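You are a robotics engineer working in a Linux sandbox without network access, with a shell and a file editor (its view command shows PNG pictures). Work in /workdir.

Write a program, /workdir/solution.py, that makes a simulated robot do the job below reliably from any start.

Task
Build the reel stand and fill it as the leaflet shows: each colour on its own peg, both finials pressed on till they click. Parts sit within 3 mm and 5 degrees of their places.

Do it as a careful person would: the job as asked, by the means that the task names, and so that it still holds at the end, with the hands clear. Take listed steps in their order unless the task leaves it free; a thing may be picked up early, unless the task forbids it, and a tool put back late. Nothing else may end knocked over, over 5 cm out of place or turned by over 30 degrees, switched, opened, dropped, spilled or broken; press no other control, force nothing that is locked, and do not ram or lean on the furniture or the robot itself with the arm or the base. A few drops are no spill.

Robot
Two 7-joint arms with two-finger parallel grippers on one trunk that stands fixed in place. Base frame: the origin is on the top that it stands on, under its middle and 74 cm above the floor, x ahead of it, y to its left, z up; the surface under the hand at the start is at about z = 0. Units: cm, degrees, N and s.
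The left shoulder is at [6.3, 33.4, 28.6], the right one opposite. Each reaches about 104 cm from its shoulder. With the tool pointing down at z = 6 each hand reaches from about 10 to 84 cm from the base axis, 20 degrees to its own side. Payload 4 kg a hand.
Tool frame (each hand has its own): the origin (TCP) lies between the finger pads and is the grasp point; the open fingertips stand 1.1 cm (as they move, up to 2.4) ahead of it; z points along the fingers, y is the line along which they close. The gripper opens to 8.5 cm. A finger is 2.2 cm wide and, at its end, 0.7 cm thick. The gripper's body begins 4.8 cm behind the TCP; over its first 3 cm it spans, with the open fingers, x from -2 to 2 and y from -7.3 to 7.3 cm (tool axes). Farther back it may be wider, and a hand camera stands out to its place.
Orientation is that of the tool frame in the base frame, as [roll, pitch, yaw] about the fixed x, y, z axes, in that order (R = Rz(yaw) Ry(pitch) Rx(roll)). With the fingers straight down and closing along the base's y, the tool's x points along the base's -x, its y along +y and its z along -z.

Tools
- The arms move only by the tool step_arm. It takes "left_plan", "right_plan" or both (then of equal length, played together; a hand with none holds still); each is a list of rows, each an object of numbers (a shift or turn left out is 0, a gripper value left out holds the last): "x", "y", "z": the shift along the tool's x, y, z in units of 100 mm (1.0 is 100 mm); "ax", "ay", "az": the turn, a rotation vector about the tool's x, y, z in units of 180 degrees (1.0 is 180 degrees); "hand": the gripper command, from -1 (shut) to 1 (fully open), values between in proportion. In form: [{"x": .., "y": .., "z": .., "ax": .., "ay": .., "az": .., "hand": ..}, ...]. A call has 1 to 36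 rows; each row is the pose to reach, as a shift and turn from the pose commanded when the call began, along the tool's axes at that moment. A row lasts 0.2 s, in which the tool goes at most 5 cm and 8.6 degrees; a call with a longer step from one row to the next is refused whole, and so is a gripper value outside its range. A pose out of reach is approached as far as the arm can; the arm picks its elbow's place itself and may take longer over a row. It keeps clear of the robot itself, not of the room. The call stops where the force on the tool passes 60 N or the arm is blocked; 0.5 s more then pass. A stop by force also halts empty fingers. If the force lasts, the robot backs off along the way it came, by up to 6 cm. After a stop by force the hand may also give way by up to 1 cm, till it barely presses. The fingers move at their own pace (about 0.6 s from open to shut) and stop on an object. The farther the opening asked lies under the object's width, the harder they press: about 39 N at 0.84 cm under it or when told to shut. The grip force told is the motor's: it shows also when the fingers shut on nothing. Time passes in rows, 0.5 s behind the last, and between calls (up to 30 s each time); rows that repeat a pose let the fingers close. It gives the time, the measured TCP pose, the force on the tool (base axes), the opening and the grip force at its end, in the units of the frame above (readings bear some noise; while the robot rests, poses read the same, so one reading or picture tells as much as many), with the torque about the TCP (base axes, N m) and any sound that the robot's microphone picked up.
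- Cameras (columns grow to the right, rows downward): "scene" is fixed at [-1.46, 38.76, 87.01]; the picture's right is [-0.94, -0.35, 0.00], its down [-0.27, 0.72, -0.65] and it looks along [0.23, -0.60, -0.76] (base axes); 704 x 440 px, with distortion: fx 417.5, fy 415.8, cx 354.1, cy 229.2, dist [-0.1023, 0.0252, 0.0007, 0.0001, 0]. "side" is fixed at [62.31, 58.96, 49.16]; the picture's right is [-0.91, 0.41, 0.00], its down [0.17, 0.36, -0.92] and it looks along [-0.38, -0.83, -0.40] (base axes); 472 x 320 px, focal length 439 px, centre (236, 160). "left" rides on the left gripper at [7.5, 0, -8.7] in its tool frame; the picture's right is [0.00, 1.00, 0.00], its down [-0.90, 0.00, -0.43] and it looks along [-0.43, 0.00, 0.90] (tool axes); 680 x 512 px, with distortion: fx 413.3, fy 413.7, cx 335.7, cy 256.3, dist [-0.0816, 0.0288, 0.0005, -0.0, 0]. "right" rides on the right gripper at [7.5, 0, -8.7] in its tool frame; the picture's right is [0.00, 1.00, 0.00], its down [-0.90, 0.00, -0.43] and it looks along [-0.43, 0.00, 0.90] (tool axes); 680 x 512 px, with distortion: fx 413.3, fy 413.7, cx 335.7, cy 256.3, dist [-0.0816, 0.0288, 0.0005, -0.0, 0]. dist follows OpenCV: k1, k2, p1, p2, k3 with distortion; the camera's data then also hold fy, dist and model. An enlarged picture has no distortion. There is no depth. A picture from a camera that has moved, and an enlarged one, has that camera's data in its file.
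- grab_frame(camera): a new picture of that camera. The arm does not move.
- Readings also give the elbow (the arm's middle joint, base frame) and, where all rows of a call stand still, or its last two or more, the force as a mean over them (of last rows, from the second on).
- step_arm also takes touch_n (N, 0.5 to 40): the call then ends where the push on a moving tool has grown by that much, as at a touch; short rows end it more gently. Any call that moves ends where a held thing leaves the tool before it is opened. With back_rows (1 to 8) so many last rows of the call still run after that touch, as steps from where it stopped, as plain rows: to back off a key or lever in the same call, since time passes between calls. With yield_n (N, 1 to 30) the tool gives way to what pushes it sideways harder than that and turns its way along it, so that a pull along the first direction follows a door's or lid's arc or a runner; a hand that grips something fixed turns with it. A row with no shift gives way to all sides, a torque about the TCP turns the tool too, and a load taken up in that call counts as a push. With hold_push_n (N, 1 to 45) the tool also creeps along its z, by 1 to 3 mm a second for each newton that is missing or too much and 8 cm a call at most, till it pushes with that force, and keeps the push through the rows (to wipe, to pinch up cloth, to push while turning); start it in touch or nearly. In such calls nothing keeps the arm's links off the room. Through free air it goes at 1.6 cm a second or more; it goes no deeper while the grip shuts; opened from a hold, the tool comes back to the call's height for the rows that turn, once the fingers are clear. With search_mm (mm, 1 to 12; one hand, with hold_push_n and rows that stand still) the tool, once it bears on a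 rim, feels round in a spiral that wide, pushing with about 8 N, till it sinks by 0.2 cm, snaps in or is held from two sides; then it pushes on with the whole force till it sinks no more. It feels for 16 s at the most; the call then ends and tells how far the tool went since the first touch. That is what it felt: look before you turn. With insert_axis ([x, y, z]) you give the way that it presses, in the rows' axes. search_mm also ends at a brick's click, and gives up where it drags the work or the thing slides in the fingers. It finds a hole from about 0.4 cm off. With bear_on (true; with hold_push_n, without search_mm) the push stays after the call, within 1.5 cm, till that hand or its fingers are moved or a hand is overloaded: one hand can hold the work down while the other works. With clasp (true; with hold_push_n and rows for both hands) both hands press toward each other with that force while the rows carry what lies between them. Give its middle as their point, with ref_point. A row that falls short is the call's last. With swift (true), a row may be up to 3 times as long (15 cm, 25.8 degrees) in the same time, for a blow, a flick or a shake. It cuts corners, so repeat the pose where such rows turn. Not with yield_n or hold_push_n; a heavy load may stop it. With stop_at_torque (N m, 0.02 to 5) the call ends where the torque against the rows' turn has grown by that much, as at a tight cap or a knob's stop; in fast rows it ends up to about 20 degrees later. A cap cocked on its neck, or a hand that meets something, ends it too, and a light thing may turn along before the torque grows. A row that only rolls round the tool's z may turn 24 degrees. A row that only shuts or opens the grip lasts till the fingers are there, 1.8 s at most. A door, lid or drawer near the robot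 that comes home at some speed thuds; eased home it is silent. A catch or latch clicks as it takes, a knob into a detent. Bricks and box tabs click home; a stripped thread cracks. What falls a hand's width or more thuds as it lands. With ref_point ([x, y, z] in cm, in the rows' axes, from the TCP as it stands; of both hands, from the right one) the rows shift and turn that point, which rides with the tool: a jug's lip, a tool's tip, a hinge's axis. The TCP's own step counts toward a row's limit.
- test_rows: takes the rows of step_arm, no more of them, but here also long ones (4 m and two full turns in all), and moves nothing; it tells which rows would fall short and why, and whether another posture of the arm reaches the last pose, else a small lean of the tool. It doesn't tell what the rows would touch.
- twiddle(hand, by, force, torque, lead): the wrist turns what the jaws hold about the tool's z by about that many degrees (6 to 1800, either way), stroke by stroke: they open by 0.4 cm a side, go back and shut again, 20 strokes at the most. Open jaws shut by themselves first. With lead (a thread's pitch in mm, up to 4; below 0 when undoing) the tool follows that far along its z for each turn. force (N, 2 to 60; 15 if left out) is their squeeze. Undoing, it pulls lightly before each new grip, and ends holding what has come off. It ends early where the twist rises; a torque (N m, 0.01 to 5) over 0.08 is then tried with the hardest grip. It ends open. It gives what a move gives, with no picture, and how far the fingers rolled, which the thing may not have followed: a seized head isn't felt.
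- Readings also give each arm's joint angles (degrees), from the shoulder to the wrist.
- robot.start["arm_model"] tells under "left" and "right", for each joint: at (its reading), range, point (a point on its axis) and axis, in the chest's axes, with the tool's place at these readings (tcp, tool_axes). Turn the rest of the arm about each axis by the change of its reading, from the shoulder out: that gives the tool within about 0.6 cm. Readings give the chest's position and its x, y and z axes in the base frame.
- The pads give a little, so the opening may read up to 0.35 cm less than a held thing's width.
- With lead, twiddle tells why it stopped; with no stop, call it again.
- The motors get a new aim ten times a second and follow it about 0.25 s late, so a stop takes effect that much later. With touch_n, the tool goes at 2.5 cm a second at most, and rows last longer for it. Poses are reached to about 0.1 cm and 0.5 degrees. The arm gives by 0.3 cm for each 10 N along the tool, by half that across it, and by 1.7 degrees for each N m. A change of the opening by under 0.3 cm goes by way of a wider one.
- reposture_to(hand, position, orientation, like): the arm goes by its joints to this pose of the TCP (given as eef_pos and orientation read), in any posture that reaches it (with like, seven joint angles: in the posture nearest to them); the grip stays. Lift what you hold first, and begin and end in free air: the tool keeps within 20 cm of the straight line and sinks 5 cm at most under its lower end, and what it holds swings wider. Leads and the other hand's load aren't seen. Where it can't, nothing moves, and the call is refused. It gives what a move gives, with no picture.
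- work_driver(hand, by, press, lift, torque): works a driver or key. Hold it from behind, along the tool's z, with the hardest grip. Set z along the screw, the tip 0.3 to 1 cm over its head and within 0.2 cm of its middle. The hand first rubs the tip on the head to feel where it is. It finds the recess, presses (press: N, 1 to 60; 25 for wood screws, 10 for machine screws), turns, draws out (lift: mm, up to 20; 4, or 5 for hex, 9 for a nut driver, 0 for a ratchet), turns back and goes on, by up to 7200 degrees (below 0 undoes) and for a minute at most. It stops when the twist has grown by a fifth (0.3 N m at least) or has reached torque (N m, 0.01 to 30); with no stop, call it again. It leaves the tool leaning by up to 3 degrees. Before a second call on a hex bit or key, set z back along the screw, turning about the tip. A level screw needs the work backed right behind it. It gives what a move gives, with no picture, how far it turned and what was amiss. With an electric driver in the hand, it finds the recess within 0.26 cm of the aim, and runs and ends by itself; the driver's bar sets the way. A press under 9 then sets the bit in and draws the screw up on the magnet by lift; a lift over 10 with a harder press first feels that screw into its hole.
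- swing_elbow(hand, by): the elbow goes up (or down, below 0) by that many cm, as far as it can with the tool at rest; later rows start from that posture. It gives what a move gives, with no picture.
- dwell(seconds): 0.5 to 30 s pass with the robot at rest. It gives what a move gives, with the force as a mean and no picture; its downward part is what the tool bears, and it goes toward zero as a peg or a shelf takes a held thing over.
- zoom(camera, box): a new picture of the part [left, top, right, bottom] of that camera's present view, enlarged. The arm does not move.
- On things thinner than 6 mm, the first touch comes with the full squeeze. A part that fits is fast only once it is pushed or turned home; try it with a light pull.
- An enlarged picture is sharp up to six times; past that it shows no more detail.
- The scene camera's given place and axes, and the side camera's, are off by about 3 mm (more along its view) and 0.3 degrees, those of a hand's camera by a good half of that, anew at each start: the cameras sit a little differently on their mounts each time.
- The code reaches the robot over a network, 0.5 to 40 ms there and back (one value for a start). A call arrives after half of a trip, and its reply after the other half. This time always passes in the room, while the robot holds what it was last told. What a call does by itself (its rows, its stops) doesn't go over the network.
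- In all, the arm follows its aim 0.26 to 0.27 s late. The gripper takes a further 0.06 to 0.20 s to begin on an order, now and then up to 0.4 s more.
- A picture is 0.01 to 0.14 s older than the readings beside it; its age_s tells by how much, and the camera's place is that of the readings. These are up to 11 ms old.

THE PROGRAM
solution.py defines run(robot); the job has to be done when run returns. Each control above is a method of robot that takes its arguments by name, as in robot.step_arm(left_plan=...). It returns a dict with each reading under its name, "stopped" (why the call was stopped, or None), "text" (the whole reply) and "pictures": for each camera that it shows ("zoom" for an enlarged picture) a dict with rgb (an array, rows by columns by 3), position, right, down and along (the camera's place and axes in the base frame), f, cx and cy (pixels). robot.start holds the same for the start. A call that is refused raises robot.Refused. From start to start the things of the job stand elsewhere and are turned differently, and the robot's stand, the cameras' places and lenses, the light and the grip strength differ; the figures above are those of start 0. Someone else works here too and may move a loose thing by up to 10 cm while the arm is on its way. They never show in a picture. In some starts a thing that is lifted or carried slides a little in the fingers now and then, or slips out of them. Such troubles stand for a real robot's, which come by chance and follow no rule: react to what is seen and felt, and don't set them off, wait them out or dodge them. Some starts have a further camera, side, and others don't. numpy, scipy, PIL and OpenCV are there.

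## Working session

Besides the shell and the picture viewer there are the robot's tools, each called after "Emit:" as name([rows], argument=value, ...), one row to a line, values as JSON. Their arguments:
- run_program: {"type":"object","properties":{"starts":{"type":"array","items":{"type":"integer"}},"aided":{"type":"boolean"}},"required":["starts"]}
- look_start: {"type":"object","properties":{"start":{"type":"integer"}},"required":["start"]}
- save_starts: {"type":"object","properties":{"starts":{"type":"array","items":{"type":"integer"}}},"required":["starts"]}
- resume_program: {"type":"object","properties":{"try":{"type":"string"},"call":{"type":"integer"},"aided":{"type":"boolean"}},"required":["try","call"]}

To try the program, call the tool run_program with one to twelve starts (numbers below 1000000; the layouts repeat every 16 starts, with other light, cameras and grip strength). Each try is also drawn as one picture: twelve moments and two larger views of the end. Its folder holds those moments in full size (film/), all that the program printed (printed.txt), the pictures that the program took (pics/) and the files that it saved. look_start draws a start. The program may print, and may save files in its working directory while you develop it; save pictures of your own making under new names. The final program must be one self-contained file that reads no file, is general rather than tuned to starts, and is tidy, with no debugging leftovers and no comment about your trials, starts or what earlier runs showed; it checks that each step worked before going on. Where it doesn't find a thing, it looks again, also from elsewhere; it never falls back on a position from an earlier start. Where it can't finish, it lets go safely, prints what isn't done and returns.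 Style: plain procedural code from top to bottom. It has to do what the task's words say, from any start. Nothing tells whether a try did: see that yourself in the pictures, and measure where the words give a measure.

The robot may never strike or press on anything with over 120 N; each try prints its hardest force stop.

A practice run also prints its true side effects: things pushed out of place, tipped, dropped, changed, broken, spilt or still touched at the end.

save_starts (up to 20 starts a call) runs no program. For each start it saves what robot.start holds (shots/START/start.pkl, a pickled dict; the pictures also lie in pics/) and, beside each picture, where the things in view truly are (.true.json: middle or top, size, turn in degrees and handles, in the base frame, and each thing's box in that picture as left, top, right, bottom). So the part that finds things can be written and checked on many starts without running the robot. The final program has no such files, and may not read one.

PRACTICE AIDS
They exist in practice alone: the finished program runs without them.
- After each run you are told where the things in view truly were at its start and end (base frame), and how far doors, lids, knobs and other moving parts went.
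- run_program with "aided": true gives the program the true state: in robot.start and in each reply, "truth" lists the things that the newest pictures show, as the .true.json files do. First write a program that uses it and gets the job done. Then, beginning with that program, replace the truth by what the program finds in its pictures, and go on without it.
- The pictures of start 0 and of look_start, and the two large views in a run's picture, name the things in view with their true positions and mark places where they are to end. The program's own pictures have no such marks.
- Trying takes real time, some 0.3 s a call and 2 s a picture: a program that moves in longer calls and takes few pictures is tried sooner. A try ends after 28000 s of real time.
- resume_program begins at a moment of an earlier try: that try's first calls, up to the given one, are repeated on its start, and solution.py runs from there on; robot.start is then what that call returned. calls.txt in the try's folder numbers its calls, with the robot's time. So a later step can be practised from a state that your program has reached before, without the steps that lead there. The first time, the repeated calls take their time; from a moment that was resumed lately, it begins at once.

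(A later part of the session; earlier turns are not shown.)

```bash
cd /workdir && cat src/40* src/50*
```

```text
# ------------------------------------------------------------------------------------------ finding parts

CELL, BINS = 0.25, 24
LEAST_SHARE = {"base": 0.4, "cheek": 0.6, "rail": 0.65, "bar": 0.7, "reel": 0.5, "finial": 0.72, "leaflet": 0.6}


def on_table(kind):
    """The spread of a fit in which a part may slide and turn on the table."""
    return 1.0, 1.0, 0.0, 0.0, 0.0, 0.0 if kind in ROUND else 10.0


def on_level(eyes, rays, z):
    return eyes + rays * (z - eyes[..., 2:]) / rays[..., 2:]


def picture_edges(view):
    """For each edge pixel of a picture: the eye, the ray through it, and a ray one pixel farther along the edge."""
    image = cv2.GaussianBlur(np.sqrt(view["rgb"] + np.float32(10)), (0, 0), 0.7)
    across, down = (cv2.Sobel(image, cv2.CV_32F, *order) for order in ((1, 0), (0, 1)))
    rows, columns = np.nonzero(cv2.Canny(np.int16(100 * across), np.int16(100 * down), 130, 220, L2gradient=True))
    slopes = np.stack([across[rows, columns], down[rows, columns]], -1)
    slope = unit(slopes[np.arange(len(rows)), (slopes ** 2).sum(2).argmax(1)])
    eye, pixels = view["camera"][:3, 3], np.c_[columns, rows]
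    rays, ahead = rays_through(view, pixels), rays_through(view, pixels + np.c_[-slope[:, 1], slope[:, 0]])
    keep = unit(rays)[:, 2] < -0.5
    keep[keep] = in_sight(view, on_level(eye, rays[keep], 2), [])
    return np.stack([0 * rays + eye, rays, ahead], 1)[keep]


def open_edges(views, known):
    """The edges in these views that no known body explains."""
    edges = []
    for view in views:
        if view["edges"] is None:
            view["edges"] = picture_edges(view)
        floor = on_level(view["edges"][:, 0], view["edges"][:, 1], 0)
        edges.append(view["edges"][unhidden(view["camera"][:3, 3], floor, known, 0.2)])
    return np.concatenate(edges)


def guesses(edges, kind, most):
    """Rough poses at which such a part may stand on the table, by how much of its outline these edges show."""
    outline = OUTLINES[kind]
    if len(edges) < 20:
        return []
    floor = on_level(edges[:, 0], edges[:, 1], 0)[:, :2]
    rim = int(np.linalg.norm(outline[:, :2], axis=1).max() / CELL) + 2
    corner, size = floor.min(0), (np.ptp(floor, axis=0) / CELL).astype(int) + 1
    maps = {}
    for z in set(outline[:, 2]):
        points, ahead = (on_level(edges[:, 0], edges[:, i], z)[:, :2] for i in (1, 2))
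        cells = np.clip(np.round((points - corner) / CELL).astype(int) + rim, 0, size + 2 * rim - 1)
        grid = np.zeros((BINS, *size + 2 * rim), np.uint8)
        for slack in (-0.7, 0, 0.7):
            grid[np.round(bearing(*(ahead - points).T) * BINS / 360 + slack).astype(int) % BINS, cells[:, 0], cells[:, 1]] = 1
        lighter = np.array([cv2.dilate(plane, np.ones((3, 3), np.uint8)) for plane in grid]) + grid
        darker = np.roll(lighter, BINS // 2, 0)
        maps.update({(z, 1): lighter, (z, -1): darker, (z, 0): np.maximum(lighter, darker)})
    best, best_yaw = np.zeros(size, np.uint8), np.zeros(size, np.int16)
    for yaw in YAWS[kind]:
        cells = np.round(carry(turn(z=yaw), outline[:, :3])[:, :2] / CELL).astype(int) + rim
        bins = np.round((bearing(*outline[:, 3:5].T) + yaw) * BINS / 360).astype(int) % BINS
        votes = np.zeros(size, np.uint8)
        for (i, j), k, z, shade in zip(cells, bins, outline[:, 2], outline[:, 7]):
            votes += maps[z, shade][k, i:i + size[0], j:j + size[1]]
        best_yaw[votes > best] = yaw
        best = np.maximum(best, votes)
    poses = []
    while len(poses) < most and best.max() > 0.7 * len(outline):
        i, j = np.unravel_index(best.argmax(), size)
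        poses.append(shift(*corner + CELL * np.array([i, j])) @ turn(z=best_yaw[i, j]))
        cv2.circle(best, (int(j), int(i)), int(1.5 / CELL), 0, -1)
    return poses


def find(views, kind, last_poses):
    """Where the views show, beside the known bodies, the parts of this kind that were last at these poses."""
    known, wanted = bodies() + held_bodies() + room(), len(last_poses)
    fits = []
    for guess in guesses(open_edges(views, known), kind, wanted + 8) + last_poses[:2]:
        motion, doubt, share, count = fit_parts(views, [(kind, guess)], known, guess, on_table(kind), (0.6, 0.3, 0.15))
        if share > LEAST_SHARE[kind] and count > 35 and doubt[:2].max() < 0.2:
            fits.append((share * count / (count + 0.5 * len(EDGES[kind])), motion @ guess))
    found = []
    for merit, pose in sorted(fits, key=lambda fit: -fit[0]):
        inside = carry(pose, SOLIDS[kind][:, :3] if kind == "leaflet" else part_balls(kind)[:, :3])
        if len(found) < wanted and all(distance_to(place, solids, inside).min() > 0.2 for place, solids in known):
            dbg("found", kind, pose[:3, 3], float(merit))
            found.append(pose)
            known.append((pose, SOLIDS[kind]))
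    return found


def find_walls(views):
    """Takes the strongest long line at the back of the table, and that at its right, for the foot of a wall.

    While a wall isn't seen, the arms keep out of all room beyond the parts and their own first places.
    """
    edges = open_edges(views, bodies() + WORLD["leaflets"])
    points, ahead = (on_level(edges[:, 0], edges[:, i], 0) for i in (1, 2))
    inside = np.array([pose[:3, 3] for pose, _ in bodies()] + [view["tool"][:3, 3] for view in WORLD["first"].values()])
    WORLD.update(walls=[], bounds=[])
    for heading, nearest in ((0, 62), (-90, 39)):
        local, along = carry(turn(z=-heading), points), unit(carry(turn(z=-heading), ahead - points))
        nearest = max(nearest, carry(turn(z=-heading), inside)[:, 0].max() + 2)
        cells = np.unique(np.round(local[(np.abs(along[:, 0]) < 0.15) & (local[:, 0] > nearest), :2]).astype(int), axis=0)
        lengths = np.bincount(cells[:, 0], minlength=1)
        seen = lengths.max() >= 12
        distance = np.flatnonzero(lengths >= 0.7 * lengths.max())[0] - 0.5 if seen else nearest + 4
        dbg("wall", heading, distance, lengths.max())
        WORLD["walls" if seen else "bounds"].append((turn(z=heading), np.array([box(distance, 200, -150, 150, -10, 150)])))


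def tint_of(views, pose):
    """The tint of the label of the reel that stands here."""
    spokes = carry(pose, np.stack([ring(0, 0, REEL_TOP, r, 24)[:, :3] for r in (0.8, 0.95, 1.1, 1.33, 1.37, 1.4, 1.43)], 1))
    tints = []
    for view in views:
        shown = in_sight(view, spokes[:, -1] + 0.1 * pose[:3, 2], bodies())
        if shown.sum() >= 6:
            colours = np.log(np.maximum(sample(view["rgb"], project(view, spokes[shown]), cv2.INTER_CUBIC), 0) + 5)
            label, rim = np.median(colours[:, :3], (0, 1)), np.median(colours[:, 3:].max(1), 0)
            tints.append([label[0] - label[1], label[2] - label[1], (label - rim).mean()])
    return np.median(tints, 0) if tints else None


def things_of(kind, *states):
    return [thing for thing in THINGS if thing["kind"] == kind and (not states or thing["state"] in states)]


def claim(views, kinds=tuple(COUNTS)):
    """Finds in these views what it can of the things whose place isn't known."""
    for kind in kinds:
        lost = things_of(kind, "lost")
        poses = find(views, kind, [thing["pose"] for thing in lost]) if lost else []
        tints = [tint_of(views, pose) if kind == "reel" else np.zeros(3) for pose in poses]
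        costs = [[0.3 if thing["tint"] is None or tint is None else np.linalg.norm(thing["tint"] - tint) for tint in tints]
                 for thing in lost]
        for i, j in zip(*linear_sum_assignment(np.reshape(costs, (len(lost), len(poses))))):
            if lost[i]["tint"] is None:
                lost[i]["tint"] = tints[j]
            if lost[i]["tint"] is not None:
                lost[i].update(pose=poses[j], state="loose")


def calibrate(views, things):
    """Finds how each camera sits on its hand, and each arm on the table, from the fingers and these things."""
    sightings = []
    for view in views:
        first = 9 * list(SIDES).index(view["hand"])

        def mount(numbers, first=first):
            return shift(*numbers[first + 3:first + 6]) @ turn(*numbers[first + 6:first + 9])

        if view["opening"] > FULL_OPENING - 0.1:
            sightings.append((view, FINGER_EDGES, lambda numbers, mount=mount: inverse(MOUNT @ mount(numbers))))
        for i, thing in enumerate(things):
            def place(numbers, view=view, first=first, mount=mount, at=18 + 3 * i, pose=thing["pose"]):
                camera = shift(*numbers[first:first + 3]) @ view["told"] @ mount(numbers)
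                return inverse(camera) @ shift(*numbers[at:at + 2]) @ swung(pose, numbers[at + 2])

            sightings.append((view, shown_edges(view, thing["kind"], thing["pose"], bodies([thing])), place))
    spread = [0.1, 0.1, 0.1, 0.15, 0.15, 0.25, 0.2, 0.2, 0.2] * 2 + [1, 1, 3] * len(things)
    numbers, _, share, _ = fit_edges(sightings, spread, (0.4, 0.25, 0.15, 0.08, 0.05))
    dbg("calibration", numbers[:18], share)
    for hand, (offset, slide, tilt) in zip(SIDES, numbers[:18].reshape(2, 3, 3)):
        ARMS[hand].update(offset=offset, mount=shift(*slide) @ turn(*tilt))
    for thing, (x, y, yaw) in zip(things, numbers[18:].reshape(-1, 3)):
        thing["pose"] = shift(x, y) @ swung(thing["pose"], yaw)
    for view in views:
        calibrated(view)


def see_loose(view):
    """Checks the places of the loose things in this view. True if none has moved."""
    steady, doubtful = True, []
    for thing in THINGS:
        if thing["state"] == "loose" and gap_between(thing["pose"], view["camera"]) < 1.7 * view["camera"][2, 3]:
            kind, pose = thing["kind"], thing["pose"]
            motion, doubt, share, count = fit_parts([view], [(kind, pose)], bodies([thing]) + held_bodies() + room(), pose,
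                                                    0.3 * np.array(on_table(kind)), (0.5, 0.25, 0.1))
            if count > 35 and share > 0.75:
                thing["pose"] = motion @ pose
            elif count > 35:
                dbg("doubtful", kind, pose[:2, 3], float(share), count)
                thing["state"] = "lost"
                doubtful.append((thing, pose, share))
    claim([view])
    for thing, pose, share in doubtful:
        if share > 0.4:
            thing["state"] = "loose"
        steady = steady and thing["state"] == "loose" and gap_between(thing["pose"], pose) < 0.6
    return steady


def see_stand(view, slack=0.5, carriers=()):
    """Fits the stand as a whole within about this slack, and then the carriers on it. False if it isn't there."""
    placed = [thing for thing in THINGS if thing["state"] == "placed"]
    motion, doubt, share, count = fit_parts(
        [view], [(thing["kind"], thing["pose"]) for thing in placed], bodies(placed) + held_bodies() + room(),
        stand_pose(), (slack, slack, min(slack / 3, 0.06), 0, 0, 4 * slack), (0.2 + slack, 0.3, 0.15, 0.08))
    dbg("stand", (motion @ stand_pose() - stand_pose())[:3, 3], turn_of(motion)[2], doubt[[0, 1, 2, 5]], float(share), count)
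    if share < 0.5:
        return False
    arm, height = ARMS[view["hand"]], motion[2, 3]
    change = np.clip(arm["offset"][2] - height, -0.3, 0.3) - arm["offset"][2]
    arm.update(offset=arm["offset"] + [0, 0, change], bias=arm["bias"] - [0, 0, change])
    calibrated(view)
    for thing in placed:
        thing["pose"] = shift(z=-height) @ motion @ thing["pose"]
    for thing in carriers:
        motion, _, share, count = fit_parts([view], [(thing["kind"], thing["pose"])], bodies([thing]) + held_bodies(),
                                            thing["pose"], (0.03, 0.03, 0, 0, 0, 0.15), (0.15, 0.08))
        if share > 0.6 and count > 40:
            dbg("carrier", (motion @ thing["pose"] - thing["pose"])[:2, 3], turn_of(motion)[2], float(share), count)
            thing["pose"] = motion @ thing["pose"]
    return True


def see_load(view):
    """Fits where the held part sits in the fingers. False if it isn't seen there."""
    thing, tool = ARMS[view["hand"]]["holds"], view["tool"]
    pivot, best = tool @ shift(z=1.4), (0.4, None)
    slides = sorted(((x, z, tilt) for x in (0, 0.7, -0.7) for z in (0, 0.7, 1.4, -0.7) for tilt in (0, 8, -8, 18, -18)),
                    key=lambda slide: abs(slide[0]) + abs(slide[1]) + abs(slide[2]) / 12)
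    for tries, (x, z, tilt) in enumerate(slides[:30]):
        pose = nudged(tool @ thing["in_hand"], (x, 0, z, 0, tilt, 0), pivot)
        motion, doubt, share, count = fit_parts([view], [(thing["kind"], pose)], bodies(), pivot,
                                                (0.12, 0.1, 0.12, 0.3, 2, 0.5), (0.4, 0.2, 0.1, 0.05))
        if share > best[0] + 0.05:
            best = (share, inverse(tool) @ motion @ pose)
        if best[0] > 0.78 - 0.01 * tries:
            break
    if best[1] is not None:
        dbg("load", (best[1] - thing["in_hand"])[:3, 3], turn_of(best[1] @ inverse(thing["in_hand"])), doubt[[0, 2, 4]], float(best[0]), count, tries)
        thing["in_hand"] = best[1]
    return best[1] is not None
# ------------------------------------------------------------------------------------------ looking around

LOOKOUT_HEIGHT = 38.0


def stand_pose():
    return THINGS[0]["pose"]


def park(robot, hand):
    """Takes this arm up and away from the stand."""
    arm = ARMS[hand]
    if arm["parked"]:
        return
    poses = np.array([tool_pose(carry(shift(*shoulder(hand)[:2]) @ turn(z=swing), [30, 0, 43]), swing + spin)
                      for swing in range(-80, 81, 10) for spin in (0, 90, -90)])
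    merits = np.linalg.norm(poses[:, :2, 3] - [45, stand_pose()[1, 3]], axis=1) + SIDES[hand] * poses[:, 1, 3]
    free = clearance(hand, poses, arm["opening"], load_balls(hand)) > 3
    arm["parked"] = travel(robot, hand, poses[free][np.argsort(-merits[free], kind="stable")][:9])


def go(robot, hand, goals, opening=None):
    """Travels to one of the goals, once the other arm has made way."""
    park(robot, OTHER[hand])
    ARMS[hand]["parked"] = False
    return travel(robot, hand, goals, opening)


def lookouts(hand, points, weights, heading):
    """Poses high over the table from which this hand's camera sees these points, each with its merit."""
    middle, foot = np.average(points, 0, weights), shoulder(hand)[:2]
    poses, merits = [], []
    for spin in range(-180, 180, 30):
        for pitch in (10, -5, 25):
            pose = tool_pose((0, 0, LOOKOUT_HEIGHT), heading + spin, pitch)
            camera = pose @ MOUNT
            spot = (middle - on_level(camera[:3, 3], camera[:3, :3] @ [0, -0.15, 1], 0))[:2] - foot
            pose[:2, 3] = foot + unit(spot) * np.clip(np.linalg.norm(spot), 28, 58)
            poses.append(pose)
            merits.append(-abs(spin) / 400 - abs(pitch - 10) / 200)
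    poses = np.array(poses)
    free = (joint_room(hand, poses) > 3) & (poses[:, 0, 3] < 55)
    free[free] = clearance(hand, poses[free], ARMS[hand]["opening"], load_balls(hand), [OTHER[hand]]) > 3
    rated = []
    for pose, merit in zip(poses[free], np.array(merits)[free]):
        view = dict(WORLD["first"][hand], camera=pose @ MOUNT, tool=pose, other_arm=np.zeros((0, 4)))
        rated.append((merit + np.average(well_seen(view, points), weights=weights), hand, pose))
    return rated


def well_seen(view, points):
    return in_sight(view, points, bodies() + room()) & (unit(points - view["camera"][:3, 3])[:, 2] < -0.72)


def look_over(robot, hands, points, weights, heading):
    """A view of these points from above, with the camera's side near this heading. None if there is no way."""
    rated = sorted((lookout for hand in hands for lookout in lookouts(hand, points, weights, heading)),
                   key=lambda lookout: -lookout[0])
    for hand in dict.fromkeys(hand for _, hand, _ in rated):
        poses = [pose for _, owner, pose in rated if owner == hand]
        if go(robot, hand, poses[:6], FULL_OPENING if ARMS[hand]["holds"] is None else None):
            return look(robot, hand)
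    return None


def patch(x, y, half, z=3.0):
    """Points on a square, a little above the table."""
    steps = np.arange(-half, half + 0.1, 3)
    return np.array([[x + i, y + j, z] for i in steps for j in steps])


def search(robot, near, views, kinds=tuple(COUNTS), looks=9):
    """Looks for the lost things from ever new places, first where it hasn't seen the table near this point."""
    table = patch(near[0], near[1], 72)
    table = table[(table[:, 0] > -6) & (table[:, 0] < 72)]
    for pose, solids in room() + [(np.eye(4), TRUNK)]:
        table = table[distance_to(pose, solids, table) > 1]
    weights = np.exp(-np.linalg.norm(table[:, :2] - near[:2], axis=1) / 14)
    for pose, solids in bodies():
        weights[distance_to(pose, solids, table) < 0.5] = 0
    for view in views:
        weights[well_seen(view, table)] *= 0.05
    for count in range(looks):
        if not any(things_of(kind, "lost") for kind in kinds):
            break
        close = np.linalg.norm(table[::7, None] - table, axis=2) < 16
        chosen = close[(close @ weights).argmax()]
        hands = [hand for hand, arm in ARMS.items() if arm["holds"] is not None] or list(ARMS)
        view = look_over(robot, hands, table[chosen], weights[chosen], 90 - 100 * count)
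        weights[chosen] *= 0.4
        if view is not None:
            views.append(view)
            weights[well_seen(view, table)] *= 0.1
            claim([view], kinds)
            claim(views, kinds)


def survey(robot):
    """Finds the parts, the leaflets and the walls, and calibrates the cameras. False if there is no base."""
    views = list(WORLD["first"].values())
    find_walls(views)
    search(robot, stand_pose()[:3, 3], views, ["base"])
    if THINGS[0]["state"] == "lost":
        return False
    x, y = stand_pose()[:2, 3]
    for hand, ahead, aside, heading in (("left", 5, 12, 0), ("left", 5, 8, 90), ("left", 5, 32, 90), ("left", 0, 12, -90),
                                        ("right", 8, -10, 90), ("right", 8, -36, 90), ("right", 12, -20, 0),
                                        ("right", 5, -12, -100)):
        points = patch(x + ahead, y + aside, 12, 8)
        view = look_over(robot, [hand], points, np.ones(len(points)), heading)
        if view is not None:
            views.append(view)
            find_walls(views)
    calibrate(views, THINGS[:1])
    WORLD["walls"] = []
    WORLD["leaflets"] = [(pose, SOLIDS["leaflet"]) for pose in find(views, "leaflet", [np.eye(4)])]
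    claim(views, ["cheek", "rail"])
    calibrate(views, [thing for thing in THINGS if thing["state"] == "loose"])
    claim(views)
    find_walls(views)
    search(robot, stand_pose()[:3, 3], views)
    left_end = max(carry(pose, solids[:, :3])[:, 1].max() for pose, solids in bodies())
    WORLD["unknown"] = [(np.eye(4), np.array([box(-20, 80, left_end + 18, left_end + 90, 0, 34)])),
                        (np.eye(4), np.array([box(53, 80, left_end + 5, left_end + 20, 0, 27)]))]
    return True
```

```bash
cd /workdir && cat src/60* src/70* src/80*
```

```text
# ------------------------------------------------------------------------------------------ choosing grasps

HOVER = 9.0
# How far over its seat each part first meets what it goes onto.
ENTRIES = {"cheek": BASE_TOP - SLOT_FLOOR, "rail": PIN_LENGTH, "reel": PEG_TOP - RAIL_TOP, "bar": PIN_TOP - POST_TOP,
           "finial": PIN_TOP - POST_TOP - BAR_TOP}
# A cheek goes into its slot heel first: its height over the rim, its shift along the slot, and its tilt.
CHEEK_ENTRY = ((0.45, -0.25, -2), (-0.1, -0.25, -2), (-0.1, 0.1, -2), (-0.35, 0.06, 0))
# Grips of each part: the pads' middle (x, y), the height of their lowest corner, how far they reach past
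# their middle, the camera's side, the width gripped, and how much this grip is avoided.
GRIPS = {
    "cheek": [(0, -0.3, 2.0, 1.5, -90, 1.8, 0), (0, 0, 3.0, 1.0, -90, 1.8, 0.1), (0, 2.7, 5.2, 1.1, -90, 1.8, 0.15),
              (0, 7.5, 10.8, 1.3, -90, 1.8, 0.4), (0, 7.5, 10.8, 1.3, 0, 2.0, 0.6), (0, 7.5, 10.8, 1.3, 180, 2.0, 0.6)],
    "rail": [(3.0, 0, 0.2, 0.5, 0, 3.6, 0), (0, 0, 0.2, 0.5, 0, 3.6, 0.2), (-3.0, 0, 0.2, 0.5, 0, 3.6, 0.5)],
    "bar": [(4.6, 0, 0.4, 0.9, 0, 1.8, 0), (7.0, 0, 0.4, 0.9, 0, 1.8, 0.4), (4.6, 0, 1.2, 0.5, 0, 1.8, 0.5)],
    "reel": [(0, 0, 2.0, 1.2, 0, 2.9, 0), (0, 0, 2.8, 0.8, 0, 2.9, 0.2)],
    "finial": [(0, 0, 0.5, 1.2, 0, 2.16, 0)],
}
PITCHES = (0, 12, -12, 24, -24, 36, -36, 48, -48, 60, -60)
SPINS = {"cheek": [0], "rail": [0, 180], "bar": [0, 180], "reel": range(0, 360, 15), "finial": range(0, 360, 15)}


def grasps(kind):
    """The tool's poses in a part's frame, each with its width and its cost, the cheapest first."""
    found = []
    for x, y, low, reach, heading, width, cost in GRIPS[kind]:
        hand = np.vstack([finger_balls(width + 1), HAND_BALLS])
        for pitch in PITCHES:
            height = low + reach * np.cos(np.radians(pitch)) + 1.1 * abs(np.sin(np.radians(pitch)))
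            pose = tool_pose((x, y, height), heading, pitch) @ shift(z=reach - fingertip(width))
            if (distance_to(np.eye(4), SOLIDS[kind], carry(pose, hand[:, :3])) - hand[:, 3]).min() > 0.3:
                found.append((cost + abs(pitch) / 120 + (pitch < 0) * 0.05, width, pose))
    return sorted(found, key=lambda grasp: grasp[0])


def gaps_above(hand, poses, opening, thing):
    """For each pose, the hand's least clearance there and on the way straight up."""
    chain = np.array([shift(z=rise) @ pose for pose in poses for rise in (0, 1.2, 2.5, 4.5, 6.5, HOVER)])
    return clearance(hand, chain, opening, but=[thing, OTHER[hand]]).reshape(len(poses), -1).min(1)


def best_spin(hand, place, grasp, opening, thing):
    """The merit and the turn of the best way to hold a part at this place; the merit is negative if there is none."""
    spins = np.array([turn(z=spin) for spin in SPINS[thing["kind"]]])
    poses = place @ spins @ grasp
    rooms = np.minimum(joint_room(hand, poses), joint_room(hand, shift(z=HOVER) @ poses))
    able = (rooms > 0) & (poses[:, 2, 2] < -0.45) & (np.abs(poses[:, 2, 1]) < 0.15)
    if not able.any():
        return -1, None
    gaps = gaps_above(hand, poses[able], opening, thing)
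    eyes = (shift(z=HOVER) @ poses[able] @ MOUNT)[:, :3, 3]
    shown = unhidden(poses[0, :3, 3], eyes, bodies([thing]) + [(np.eye(4), TRUNK)], 0.5)
    merits = np.where(gaps > 0.05, 2 * np.minimum(gaps, 0.5) + 0.02 * np.minimum(gaps, 3) + 0.3 * shown
                      + 0.05 * np.minimum(rooms[able], 6) + 0.001 * rooms[able], -1)
    merits -= np.abs(postures(hand, poses[able])[0][:, 6]) / 3000
    return merits.max(), spins[able][merits.argmax()]


def plan_move(thing, start, goal):
    """The best hand and grasp to take a part from one place to another, or None."""
    best, best_merit = None, -np.inf
    for number, (cost, width, grasp) in enumerate(grasps(thing["kind"])):
        for hand in ARMS:
            price = 2 * cost + 0.5 * ARMS[hand]["parked"]
            if 3.4 - price <= best_merit or (hand, number) in thing["failed"]:
                continue
            taking, take_spin = best_spin(hand, start, grasp, width + 0.7, thing)
            giving, give_spin = best_spin(hand, goal, grasp, width + 0.5, thing) if taking > 0 else (-1, None)
            if giving > 0 and taking + giving - price > best_merit:
                best_merit = taking + giving - price
                best = {"hand": hand, "width": width, "grasp": grasp, "take_spin": take_spin, "give_spin": give_spin,
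                        "merit": best_merit, "key": (hand, number)}
    return best


def free_spots(thing, near):
    """Upright poses for a part on free places of the table, the nearest to this point first."""
    balls = part_balls(thing["kind"])[::3]
    spots = patch(near[0], near[1], 45, 0)
    spots = spots[(spots[:, 0] > 12) & (spots[:, 0] < 62)]
    poses = np.array([shift(*spot) @ turn(z=yaw) for spot in spots[np.argsort(np.linalg.norm(spots - near, axis=1))]
                      for yaw in ([0] if thing["kind"] in ROUND else [0, 90, 180, 270])])
    points = balls[:, :3] @ poses[:, :3, :3].swapaxes(1, 2) + poses[:, None, :3, 3]
    for pose, solids in obstacles([thing]):
        free = (distance_to(pose, solids, points) - balls[:, 3]).min(1) > 3.5
        poses, points = poses[free], points[free]
    return poses


def widest_opening(hand, pose, width, thing):
    for extra in (2.4, 1.6, 1.0, 0.7):
        if gaps_above(hand, [pose], width + extra, thing)[0] > extra / 4:
            break
    return width + extra
# ------------------------------------------------------------------------------------------ taking and placing


def rise(robot, hand, height, pace=2.0):
    return glide(robot, hand, shift(z=height) @ aimed_pose(hand), pace)


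def still_held(hand):
    """Whether the fingers are still on the part. If not, it counts as lost from here on."""
    arm = ARMS[hand]
    if arm["holds"] is not None and arm["opening"] < 1.0:
        thing, arm["holds"] = arm["holds"], None
        pose = hand_pose(hand) @ thing["in_hand"]
        thing.update(state="lost", pose=shift(*pose[:2, 3]) @ turn(z=bearing(*pose[:2, 0])))
        print(f"A {thing['kind']} has slipped out of the fingers.")
    return arm["holds"] is not None


def take(robot, thing, plan):
    """Looks at a part from close by, grips it and lifts it. False if the plan has to be made anew."""
    hand, width, arm = plan["hand"], plan["width"], ARMS[plan["hand"]]
    grasp, planned = plan["take_spin"] @ plan["grasp"], thing["pose"]
    clear_of_top = carry(planned, part_balls(thing["kind"])[:, :3])[:, 2].max() + 5 - (planned @ grasp)[2, 3]
    if not go(robot, hand, [shift(z=z) @ planned @ grasp for z in (max(HOVER, clear_of_top), HOVER)], width + 2.4):
        thing["failed"].append(plan["key"])
        return False
    steady = see_loose(look(robot, hand))
    if not steady or thing["state"] != "loose" or gap_between(thing["pose"], planned) > 0.6:
        return False
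    pose = thing["pose"] @ grasp
    above = shift(z=aimed_pose(hand)[2, 3] - pose[2, 3]) @ pose
    follow(robot, hand, paced([aimed_pose(hand), above], 0.5) + [above], widest_opening(hand, pose, width, thing))
    if glide(robot, hand, shift(z=0.3) @ pose, 1.0, touch_n=5)["stopped"]:
        thing["failed"].append(plan["key"])
    else:
        settle(robot, hand, pose)
        set_opening(robot, hand, 0)
        if -0.6 < arm["opening"] - width < 0.2:
            thing.update(state="held", in_hand=inverse(hand_pose(hand)) @ thing["pose"] @ plan["take_spin"])
            arm["holds"] = thing
            rise(robot, hand, 5)
            return still_held(hand)
        set_opening(robot, hand, max(arm["opening"], width) + 0.8)
    glide(robot, hand, above)
    return False


def release(robot, hand, width, state):
    """Lets the held part go where it stands, and lifts the hand off it."""
    arm = ARMS[hand]
    thing, arm["holds"] = arm["holds"], None
    thing.update(state=state, pose=hand_pose(hand) @ thing["in_hand"])
    set_opening(robot, hand, min(widest_opening(hand, hand_pose(hand), width, thing), width + 1.6))
    rise(robot, hand, HOVER)


def set_down(robot, plan, spot):
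    """Stands the held part on a free spot of the table."""
    hand, thing = plan["hand"], ARMS[plan["hand"]]["holds"]
    spot = spot @ plan["give_spin"]
    if not go(robot, hand, [shift(z=6) @ spot @ inverse(thing["in_hand"])]) or not still_held(hand):
        return
    see_load(look(robot, hand))
    glide(robot, hand, shift(z=2) @ spot @ inverse(thing["in_hand"]))
    glide(robot, hand, shift(z=-0.6) @ spot @ inverse(thing["in_hand"]), 0.3, touch_n=3)
    if still_held(hand):
        release(robot, hand, plan["width"], "loose")
        thing.update(pose=spot, failed=[])
        see_loose(look(robot, hand))


def seat_pose(step):
    """Where a step's part belongs, by where the parts that carry it were last seen."""
    places = [under["thing"]["pose"] @ inverse(under["seat"]) @ step["seat"] for under in step["on"]]
    left, right = carry(places[0], [-SLOT_X, 0, 0]), carry(places[-1], [SLOT_X, 0, 0])
    return shift(*(left + right) / 2) @ turn(z=bearing(*(right - left)[:2]))


def over_seat(step, plan, height, lean=np.eye(4)):
    """The tool's pose that holds the part this high over its seat, and off it by the lean."""
    return (shift(z=height) @ seat_pose(step) @ lean @ plan["give_spin"]
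            @ inverse(ARMS[plan["hand"]]["holds"]["in_hand"]))


def heights_left(step, plan):
    """How far the held part stands over its seat, where that is least and where it is most."""
    points = part_balls(step["kind"])[:, :3]
    held = hand_pose(plan["hand"]) @ ARMS[plan["hand"]]["holds"]["in_hand"]
    heights = (carry(held, points) - carry(seat_pose(step) @ plan["give_spin"], points))[:, 2]
    return heights.min(), heights.max()


def sight_in(robot, step, hand, slack):
    """Measures the held part and the stand in one picture."""
    view = look(robot, hand)
    return still_held(hand) and see_load(view) and see_stand(view, slack, [under["thing"] for under in step["on"]])


def lower_home(robot, step, plan, feel):
    """Lowers the held part from just over its seat, harder where it sticks. True if it goes home."""
    hand, kind, entry = plan["hand"], step["kind"], ENTRIES[step["kind"]]
    thing = ARMS[hand]["holds"]
    for height, along, tilt in CHEEK_ENTRY if kind == "cheek" else ((0.15, 0, 0), (-0.2, 0, 0)):
        settle(robot, hand, over_seat(step, plan, entry + height, shift(y=along) @ turn(x=tilt)))
        if not still_held(hand):
            return False
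    for force in (7, 14, 22, 30) if kind == "finial" else (4, 8, 14):
        depth = heights_left(step, plan)[0] + 0.3 + force / 33
        glide(robot, hand, shift(z=-depth) @ aimed_pose(hand), 0.25, touch_n=force)
        view = look(robot, hand)
        if not still_held(hand):
            return False
        seen, (least, most) = see_load(view), heights_left(step, plan)
        dbg("left", least, most, thing["clicked"])
        if thing["clicked"] if kind == "finial" else seen and most < 0.4:
            return True
        if not seen or most - least > 0.45:
            return False
        if least > entry - 0.45:
            if not feel:
                return False
            feel_for_hole(robot, hand)
            feel = False
            if not still_held(hand):
                return False
    return most < 0.2


def insert(robot, step, plan):
    """Carries the held part over its seat and lowers it home."""
    hand, kind, entry = plan["hand"], step["kind"], ENTRIES[step["kind"]]
    hover = entry + 3 if kind in ROUND else HOVER
    for attempt in range(5):
        arrived = go(robot, hand, [over_seat(step, plan, hover)])
        if not still_held(hand):
            return False
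        if not arrived:
            ARMS[hand]["holds"]["failed"].append(plan["key"])
        if not arrived or not sight_in(robot, step, hand, 0.5):
            return False
        if gap_between(hand_pose(hand), over_seat(step, plan, hover)) > 0.8:
            continue
        glide(robot, hand, over_seat(step, plan, entry + 1.2), 1.5)
        settle(robot, hand, over_seat(step, plan, entry + 0.7))
        if sight_in(robot, step, hand, 0.06) and lower_home(robot, step, plan, kind in ROUND or attempt > 1):
            return True
        if not still_held(hand):
            return False
        rise(robot, hand, hover - heights_left(step, plan)[0], 1.0)
    return False


def feel_for_hole(robot, hand):
    """Bears lightly straight down and feels around till the held part sinks."""
    pose = aimed_pose(hand)
    follow(robot, hand, [pose] * 8, hold_push_n=8, search_mm=3, insert_axis=(-pose[2, :3]).tolist())
    ARMS[hand]["aim"] = ARMS[hand]["reading"]


def seated(views, step):
    """Whether the views show the step's part home on its seat."""
    thing, kind, pose = step["thing"], step["kind"], seat_pose(step)
    spread = (0.04, 0.04, 0.5, 2 * (kind == "cheek"), 2 * (kind in ("rail", "bar")), 0)
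    motion, doubt, share, count = fit_parts(views, [(kind, pose)], bodies([thing]), pose, spread, (0.5, 0.25, 0.1))
    points = carry(pose, EDGES[kind][:, :3])
    off = np.abs(carry(motion, points) - points)[:, 2].max()
    dbg("seated", step["name"], (motion @ pose - pose)[:3, 3], turn_of(motion), float(off), doubt[2:5], float(share), count)
    return share > 0.5 and off < 0.35
# ------------------------------------------------------------------------------------------ the job


def begin(reply):
    """Sets up what is known before the first move."""
    THINGS[:] = [{"kind": kind, "state": "lost", "pose": shift(30), "tint": None, "failed": [], "clicked": False}
                 for kind, count in COUNTS.items() for _ in range(count)]
    for hand in SIDES:
        ARMS[hand] = {"bias": np.zeros(3), "offset": np.zeros(3), "mount": np.eye(4), "holds": None, "parked": False}
    note(reply)
    for arm in ARMS.values():
        arm["aim"] = arm["reading"]
    WORLD.update(leaflets=[], walls=[], bounds=[], unknown=[(np.eye(4), np.array([box(15, 80, -150, 150, -50, 29)]))],
                 first={hand: make_view(hand, reply["pictures"][hand]) for hand in SIDES})


def leaflet_steps():
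    """The leaflet's steps in their order, each with its seat in the stand's frame and the steps that it rests on."""
    def step(name, kind, seat, on):
        return {"name": name, "kind": kind, "seat": seat, "on": on, "thing": None}

    base = dict(step("base", "base", np.eye(4), []), thing=THINGS[0])
    cheeks = [step(f"{side} cheek", "cheek", shift(-sign * SLOT_X, 0, SLOT_FLOOR), [base]) for side, sign in SIDES.items()]
    rails = [step(f"{row} rail", "rail", shift(0, y, SLOT_FLOOR + z), cheeks)
             for row, (y, z) in zip(("top", "middle", "bottom"), STEPS)]
    reels = [step(f"{colour} reel", "reel", rails[i // 4]["seat"] @ shift(PEGS_X[i % 4], 0, RAIL_TOP), [rails[i // 4]])
             for i, colour in enumerate(TINTS)]
    bar = step("top bar", "bar", shift(0, POST_Y, SLOT_FLOOR + POST_TOP), cheeks)
    finials = [step(f"{side} finial", "finial", cheek["seat"] @ shift(0, POST_Y, POST_TOP + BAR_TOP), [cheek])
               for side, cheek in zip(SIDES, cheeks)]
    return cheeks + rails[::-1] + reels + [bar] + finials


def candidates(step):
    """The loose parts that can serve for a step."""
    if step["kind"] != "reel":
        return things_of(step["kind"], "loose")
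    reels = [reel for reel in things_of("reel") if reel["tint"] is not None]
    costs = np.array([[((reel["tint"] - tint) ** 2).sum() for reel in reels] for tint in TINTS.values()])
    return [reels[j] for i, j in zip(*linear_sum_assignment(costs))
            if step["name"].startswith(list(TINTS)[i]) and reels[j]["state"] == "loose"]


def choose(step, goal):
    """The part that is best taken to this goal, and the plan for it (None if it needs a new grip on the way)."""
    plans = [(thing, plan_move(thing, thing["pose"], goal)) for thing in candidates(step)]
    return max(plans, key=lambda pair: -99 if pair[1] is None else pair[1]["merit"], default=(None, None))


def choose_front(steps):
    """The base is the same both ways round: its front is the side toward the robot, unless that cramps the arms."""
    options = []
    for pose in (stand_pose(), stand_pose() @ turn(z=180)):
        before = [dict(thing) for thing in THINGS]
        merit = 2 * pose[0, 1]
        for step in steps:
            thing, plan = choose(step, pose @ step["seat"])
            merit += -3 if plan is None else plan["merit"]
            if thing is not None:
                thing.update(state="placed", pose=pose @ step["seat"])
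        for thing, saved in zip(THINGS, before):
            thing.update(saved)
        options.append((merit, pose))
    THINGS[0].update(state="placed", pose=max(options, key=lambda option: option[0])[1])


def plan_stopover(thing, goal):
    """A spot on the table from which the part can be taken to its goal, and the plan to bring it there."""
    best = (-np.inf, None, None)
    for spot in free_spots(thing, (thing["pose"][:3, 3] + goal[:3, 3]) / 2 * [1, 1, 0])[:250:5]:
        plans = [plan_move(thing, thing["pose"], spot), plan_move(thing, spot, goal)]
        if None not in plans and plans[0]["merit"] + plans[1]["merit"] > best[0] + 0.2:
            best = (plans[0]["merit"] + plans[1]["merit"], spot, plans[0])
    return best[1:]


def put_away(robot, plan):
    """Stands whatever the hand still holds on the nearest free spot."""
    hand = plan["hand"]
    thing = ARMS[hand]["holds"]
    for spot in free_spots(thing, hand_pose(hand)[:3, 3] * [1, 1, 0]) if still_held(hand) else []:
        merit, spin = best_spin(hand, spot, inverse(thing["in_hand"]), plan["width"] + 1.6, thing)
        if merit > 1:
            set_down(robot, dict(plan, give_spin=spin), spot)
        if not still_held(hand):
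            return


def do_step(robot, step):
    """Puts a step's part on its seat. True once it is seen there."""
    for _ in range(8):
        for thing in THINGS:
            if thing["state"] == "lost":
                search(robot, thing["pose"][:3, 3], [], [thing["kind"]], 4)
        thing, plan = choose(step, seat_pose(step))
        if thing is None:
            return False
        spot = None
        if plan is None:
            spot, plan = plan_stopover(thing, seat_pose(step))
        if plan is None:
            return False
        dbg("STEP", step["name"], plan["hand"], plan["key"], thing["pose"][:2, 3], None if spot is None else spot[:2, 3])
        if not take(robot, thing, plan):
            continue
        if spot is not None:
            set_down(robot, plan, spot)
        elif insert(robot, step, plan):
            release(robot, plan["hand"], plan["width"], "placed")
            step["thing"], thing["pose"] = thing, seat_pose(step)
            view = look(robot, plan["hand"])
            if see_stand(view) and seated([view], step):
                return True
            print("not seated", step["name"])
            return True
        put_away(robot, plan)
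    return False


def run(robot):
    begin(robot.start)
    steps = leaflet_steps()
    if survey(robot):
        choose_front(steps)
        while steps and do_step(robot, steps[0]):
            steps.pop(0)
    for hand in ARMS:
        park(robot, hand)
    print("Not done: " + ", ".join(step["name"] for step in steps) if steps else "The reel stand is built and filled.")
```

```bash
cd /workdir/dev && cat build.py wrap.py ed.py sv.py ov.py pv.py tt.py st.py tr.py
```

```text
"""build.py [final | extra.py]: src/*.py -> core.py and solution.py"""
import glob,sys,re
src='\n\n\n'.join(open(f).read().strip('\n') for f in sorted(glob.glob('/workdir/src/*.py')))+'\n'
open('/workdir/dev/core.py','w').write(src+"\ndef dbg(*a):\n    if VERBOSE: print('  #',*['%.2f' % v if isinstance(v, float) else v for v in a])\nVERBOSE=True\n")
if sys.argv[1:]==['final']:
    src=re.sub(r'^ *dbg\(.*\n','',src,flags=re.M)
else:
    src+=''.join(open(f).read() for f in sys.argv[1:])+open('/workdir/dev/wrap.py').read()
compile(src,'solution.py','exec')
open('/workdir/solution.py','w').write(src)


# ---- practice wrapper (not part of the final program)
import pickle as _pickle, time as _time, sys as _sys
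_run = run
class _Rec:
    def __init__(s, robot):
        s.r = robot; s.start = robot.start; s.Refused = robot.Refused; s.n = 0
        s.f = open('log.pkl', 'wb'); s.t = open('trace.txt', 'w'); s.put('start', {}, robot.start)
    def put(s, name, kw, r):
        q = r
        if isinstance(r, dict):
            q = dict(r); q['pictures'] = {c: dict(p, rgb=cv2.imencode('.png', p['rgb'])[1]) for c, p in r['pictures'].items()}
        _pickle.dump((name, kw, q), s.f); s.f.flush()
    def __getattr__(s, name):
        def call(**kw):
            s.n += 1
            who = '/'.join(_sys._getframe(i).f_code.co_name for i in (3, 2, 1))
            try: r = getattr(s.r, name)(**kw)
            except s.r.Refused as e:
                s.put(name, kw, str(e)); s.t.write('%d %s %s REFUSED %s\n' % (s.n, who, name, e)); raise
            s.put(name, kw, r)
            if name == 'grab_frame': _snap()
            h = kw.get('hand') or kw.get('camera') or ('left' if 'left_plan' in kw else 'right' if 'right_plan' in kw else s.__dict__.get('h', 'left')); s.h = h
            if 'time' in r:
                extra = [l for l in r['text'].split('\n') if not l.startswith(('left', 'right', 'chest', 'time'))]
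                s.t.write('%d t%.0f %s %s p%s F%s w%.2f g%.0f J%s %s %s\n' % (s.n, r['time'], who, h[0], r[h+'_eef_pos'], r[h+'_wrist_force'], r[h+'_grip_width'], r[h+'_grip_force'], [round(v) for v in r[h+'_joint angles']], r['stopped'] or '', extra or ''))
            else: s.t.write('%d %s %s %s\n' % (s.n, who, name, h[0]))
            s.t.flush()
            return r
        return call
def run(robot):
    global _REC
    np.set_printoptions(precision=2, suppress=True, linewidth=200)
    _REC = _Rec(robot); t = _time.time(); c = _time.process_time()
    try: _run(_REC)
    finally: print('real %.0f s, cpu %.0f s' % (_time.time()-t, _time.process_time()-c))
def dbg(*a):
    if a[0] == 'STEP': _snap('step')
    _REC.t.write('   # ' + ' '.join('%.2f' % v if isinstance(v, float) else str(v) for v in a) + '\n'); _REC.t.flush()
def _snap(tag=''):
    f = _sys._getframe(); loc = {}
    while f:
        for k in ('steps', 'step', 'plan'):
            if k in f.f_locals and k not in loc: loc[k] = f.f_locals[k]
        f = f.f_back
    W = dict(WORLD, first={h: dict(v, rgb=None, edges=None) for h, v in WORLD['first'].items()})
    with open('states.pkl', 'ab') as o: _pickle.dump((_REC.n, tag, THINGS, ARMS, W, loc), o)
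import re
def sub(name,old,new,count=1):
    import glob; path=glob.glob('/workdir/src/%s*'%name)[0]
    s=open(path).read(); assert old in s,(path,old); open(path,'w').write(s.replace(old,new,count))
def setdef(new,after=None):
    """replace (or add after another) top-level functions by name"""
    import glob
    for block in re.split(r'\n\n\n(?=def )',new.strip('\n')):
        name=re.match(r'def (\w+)',block).group(1); done=False
        for target,keep in ((name,False),(after,True)):
            for path in sorted(glob.glob('/workdir/src/*.py')):
                s=open(path).read(); m=re.search(r'^def %s\(.*?(?=\n\n\n|\n*\Z)'%target,s,re.S|re.M)
                if m and not done:
                    open(path,'w').write(s[:m.start()]+(m.group(0)+'\n\n\n' if keep else '')+block+s[m.end():]); done=True
        assert done,name
        after=name
def deldef(name):
    import glob
    for path in sorted(glob.glob('/workdir/src/*.py')):
        s=open(path).read(); t=re.sub(r'^def %s\(.*?(\n\n\n|\n*\Z)'%name,'',s,flags=re.S|re.M)
        if t!=s: open(path,'w').write(t); return
    assert 0,name
from logs import *
import core
from core import *
import time
np.set_printoptions(precision=2,suppress=True,linewidth=200)
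def load(n, run=None, with_start=True):
    L=read(run or survey_run(n)); st=dec(L[0][2]); begin(st)
    views=[make_view(h,st['pictures'][h]) for h in SIDES] if with_start else []
    truth={t['name']:t for t in st.get('truth',[])}
    for nm,kw,r in L[1:]:
        if not isinstance(r,dict): continue
        if 'time' in r and 'left_eef_pos' in r: note(r)
        for t in r.get('truth') or []: truth[t['name']]=t
        if nm=='grab_frame': views.append(make_view(kw['camera'],dec(r)['pictures'][kw['camera']]))
    return views,truth
def draw(view,parts,scale=1,others=()):
    im=cv2.resize(view['rgb'],None,fx=scale,fy=scale,interpolation=cv2.INTER_CUBIC)
    for kind,pose in parts:
        e=shown_edges(view,kind,pose,[(p,SOLIDS[k]) for k,p in parts if p is not pose]+list(others))
        if not len(e): continue
        px=to_pixels(view,edge_points(e,inverse(view['camera'])@pose)[0])
        for u,v in (px+0.5)*scale-0.5: cv2.circle(im,(int(round(u)),int(round(v))),int(scale>1.6),(0,255,255),-1)
    return im
def all_views(run):
    L=read(run); st=dec(L[0][2]); begin(st); views=[]
    for k,(nm,kw,r) in enumerate(L):
        if not isinstance(r,dict) or k==0: continue
        if 'left_eef_pos' in r: note(r)
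        if nm in('grab_frame','zoom'):
            v=make_view(kw['camera'],list(dec(r)['pictures'].values())[0]); v['call']=k; views.append(v)
    return views
def found(n):
    views,truth=load(n)
    th,room,cal=pickle.load(open('/workdir/dev/found%d.pkl'%n,'rb'))
    THINGS[:]=th; WORLD.update(room)
    for h in cal: ARMS[h].update(offset=cal[h][0],mount=cal[h][1])
    for v in views: calibrated(v)
    return views,truth
def states(run):
    f=open('/workdir/runs/%s/states.pkl'%run,'rb'); out={}
    while True:
        try: s=pickle.load(f)
        except EOFError: return out
        out[s[0],s[1]]=pickle.dumps(s[2:])
def restore(L,S,n,tag=''):
    """state just after picture n was taken; gives the view and the callers' step/plan"""
    th,ar,w,loc=pickle.loads(S[n,tag]); THINGS[:]=th; ARMS.update(ar); WORLD.update(w)
    for v in WORLD['first'].values(): v['rgb']=np.zeros((512,680,3),np.uint8)
    if L[n][0]!='grab_frame': return None,loc
    h=L[n][1]['camera']; view=make_view(h,dec(L[n][2])['pictures'][h]); ARMS[h]['bias']=ARMS[h]['reading'][:3,3]-view['tool'][:3,3]
    return view,loc
"""ov.py scale cols run:call... : pictures with the known state drawn on (state of the next snapshot if call ends with +)"""
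import sys
from sv import *
ims=[]; C={}
for a in sys.argv[3:]:
    if ':' in a: run,a=a.split(':')
    if run not in C: C[run]=read(run),states(run)
    L,S=C[run]; n=int(a.rstrip('+-'))
    while (n,'') not in S: n+=1
    v,loc=restore(L,S,n); h=v['hand']
    if a.endswith('+'):
        if ARMS[h]['holds'] is not None: see_load(v); see_stand(v)
        else: see_loose(v)
    parts=[(t['kind'],t['pose']) for t in THINGS if t['state'] in('loose','placed')]
    if ARMS[h]['holds'] is not None: parts.append((ARMS[h]['holds']['kind'],v['tool']@ARMS[h]['holds']['in_hand']))
    im=draw(v,[] if a.endswith('-') else parts,float(sys.argv[1])); cv2.putText(im,'%s %d'%(run[4:],n),(5,22),0,0.7,(255,255,0),2); ims.append(im)
save('/workdir/view/p.png',montage(ims,int(sys.argv[2])))
"""pv.py run scale cols call... : montage of the program's pictures"""
import sys
from logs import *
L=read(sys.argv[1]); ims=[]
for k in map(int,sys.argv[4:]):
    while not(isinstance(L[k][2],dict) and L[k][2]['pictures']): k+=1
    im=list(dec(L[k][2])['pictures'].values())[0]['rgb'].copy(); cv2.putText(im,str(k),(5,22),0,0.8,(255,255,0),2); ims.append(im)
save('/workdir/view/p.png',montage(ims,int(sys.argv[3]),float(sys.argv[2])))
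"""tt.py run pattern from to : truths in a run"""
import sys,re
from logs import *
L=read(sys.argv[1])
for k in range(int(sys.argv[3]),min(len(L),int(sys.argv[4])+1)):
    r=L[k][2]
    if isinstance(r,dict) and r.get('truth') and r['pictures']:
        print(k,'; '.join('%s %s %s'%(t['name'].split()[-1][:5] if 'reel' not in t['name'][4:] else t['name'].split()[0],t['centre'],(t['yaw'],t['tilt'])) for t in r['truth'] if re.search(sys.argv[2],t['name'])))
"""st.py run... : one line per STEP"""
import sys,re
for run in sys.argv[1:]:
    print('==',run); n=0; cur=''
    for l in open('/workdir/runs/%s/trace.txt'%run):
        m=re.match(r'(\d+) ',l)
        if m: n=int(m.group(1))
        w=l.split()
        if l.startswith('   # STEP'):
            if cur: print(cur)
            m=re.match(r"   # STEP (\w+) (\w+) (\w+) \('\w+', (\d+)\) (.*)",l); cur='%d %s %s %s%s%s:'%(n,m.group(1),m.group(2)[:2],m.group(3)[0],m.group(4),'' if l.strip().endswith('None') else ' via')
        elif l.startswith('   # left'): cur+=' (%s %s%s)'%(w[2],w[3],' click' if w[4]=='True' else '')
        elif l.startswith('   # seated'):
            m=re.search(r'\] ([\d.]+) \[.*\] ([\d.]+) (\d+)',l); cur+=' S%s/%s/%s'%m.groups()
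        elif 'no way' in l: cur+=' noway'
        elif 'REFUSED' in l: cur+=' REFUSED@%d'%n
        elif 'left the tool' in l: cur+=' SLIP@%d'%n
        elif 'feel_for' in l: cur+=' feel'
        elif 'stopped' in l and 'as much as was asked' not in l: cur+=' STOP@%d'%n
        elif 'take/glide' in l and 'as was asked' in l: cur+=' taketouch@%d'%n
        elif l.startswith('   # load') and (int(w[-1])>0): cur+=' L%s/%s'%(w[-3],w[-1])
        elif l.startswith('   # stand') and float(w[-2])<0.6: cur+=' st%s/%s@%d'%(w[-2],w[-1],n)
        elif 'look_over/look' in l and 'grab' in l: cur+=' o'
        if 'heard' in l and 'snap' not in l: cur+=' '+re.search(r'heard: (\w+)',l).group(1)
    print(cur)
"""tr.py run [from [to]] [-c] [-j] : compact trace"""
import sys,re,glob
a=[x for x in sys.argv[1:] if not x.startswith('-')]; only='-c' in sys.argv; J='-j' in sys.argv
lo=int(a[1]) if len(a)>1 else 0; hi=int(a[2]) if len(a)>2 else 1e9; n=0
for l in open('/workdir/runs/%s/trace.txt'%a[0]):
    l=l.rstrip()
    m=re.match(r'(\d+) ',l)
    if m: n=int(m.group(1))
    if not lo<=n<=hi: continue
    k=re.match(r'(.*) (J\[[^\]]*\]) (.*?) ?(\[[\'"].*)?$',l+' ')
    extra=''
    if k:
        extra=(k.group(4) or k.group(3)).strip()
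        extra=re.sub(r'stopped in row \d+ \(\w+ hand\): ','STOP ',extra)
        extra=re.sub(r'; the commanded pose (now lies.*?tool got|is now the measured one)','',extra).replace('STOP the force on the tool changed by as much as was asked','TOUCH')
        l=k.group(1)+(' '+k.group(2) if J else '')+' '+extra
    if m and ('grab_frame' in l or 'look/call' in l) and not extra: continue
    if m and only and extra in('','["TOUCH"]') and 'REFUSED' not in l: continue
    l=l.replace('/follow','').replace('/call','').replace('do_step/','').replace(', ',' '); l=re.sub(r' +',' ',l).replace('[ ','[').replace(' ]',']')
    print((l if m else '%d'%n+l)[:300])
```

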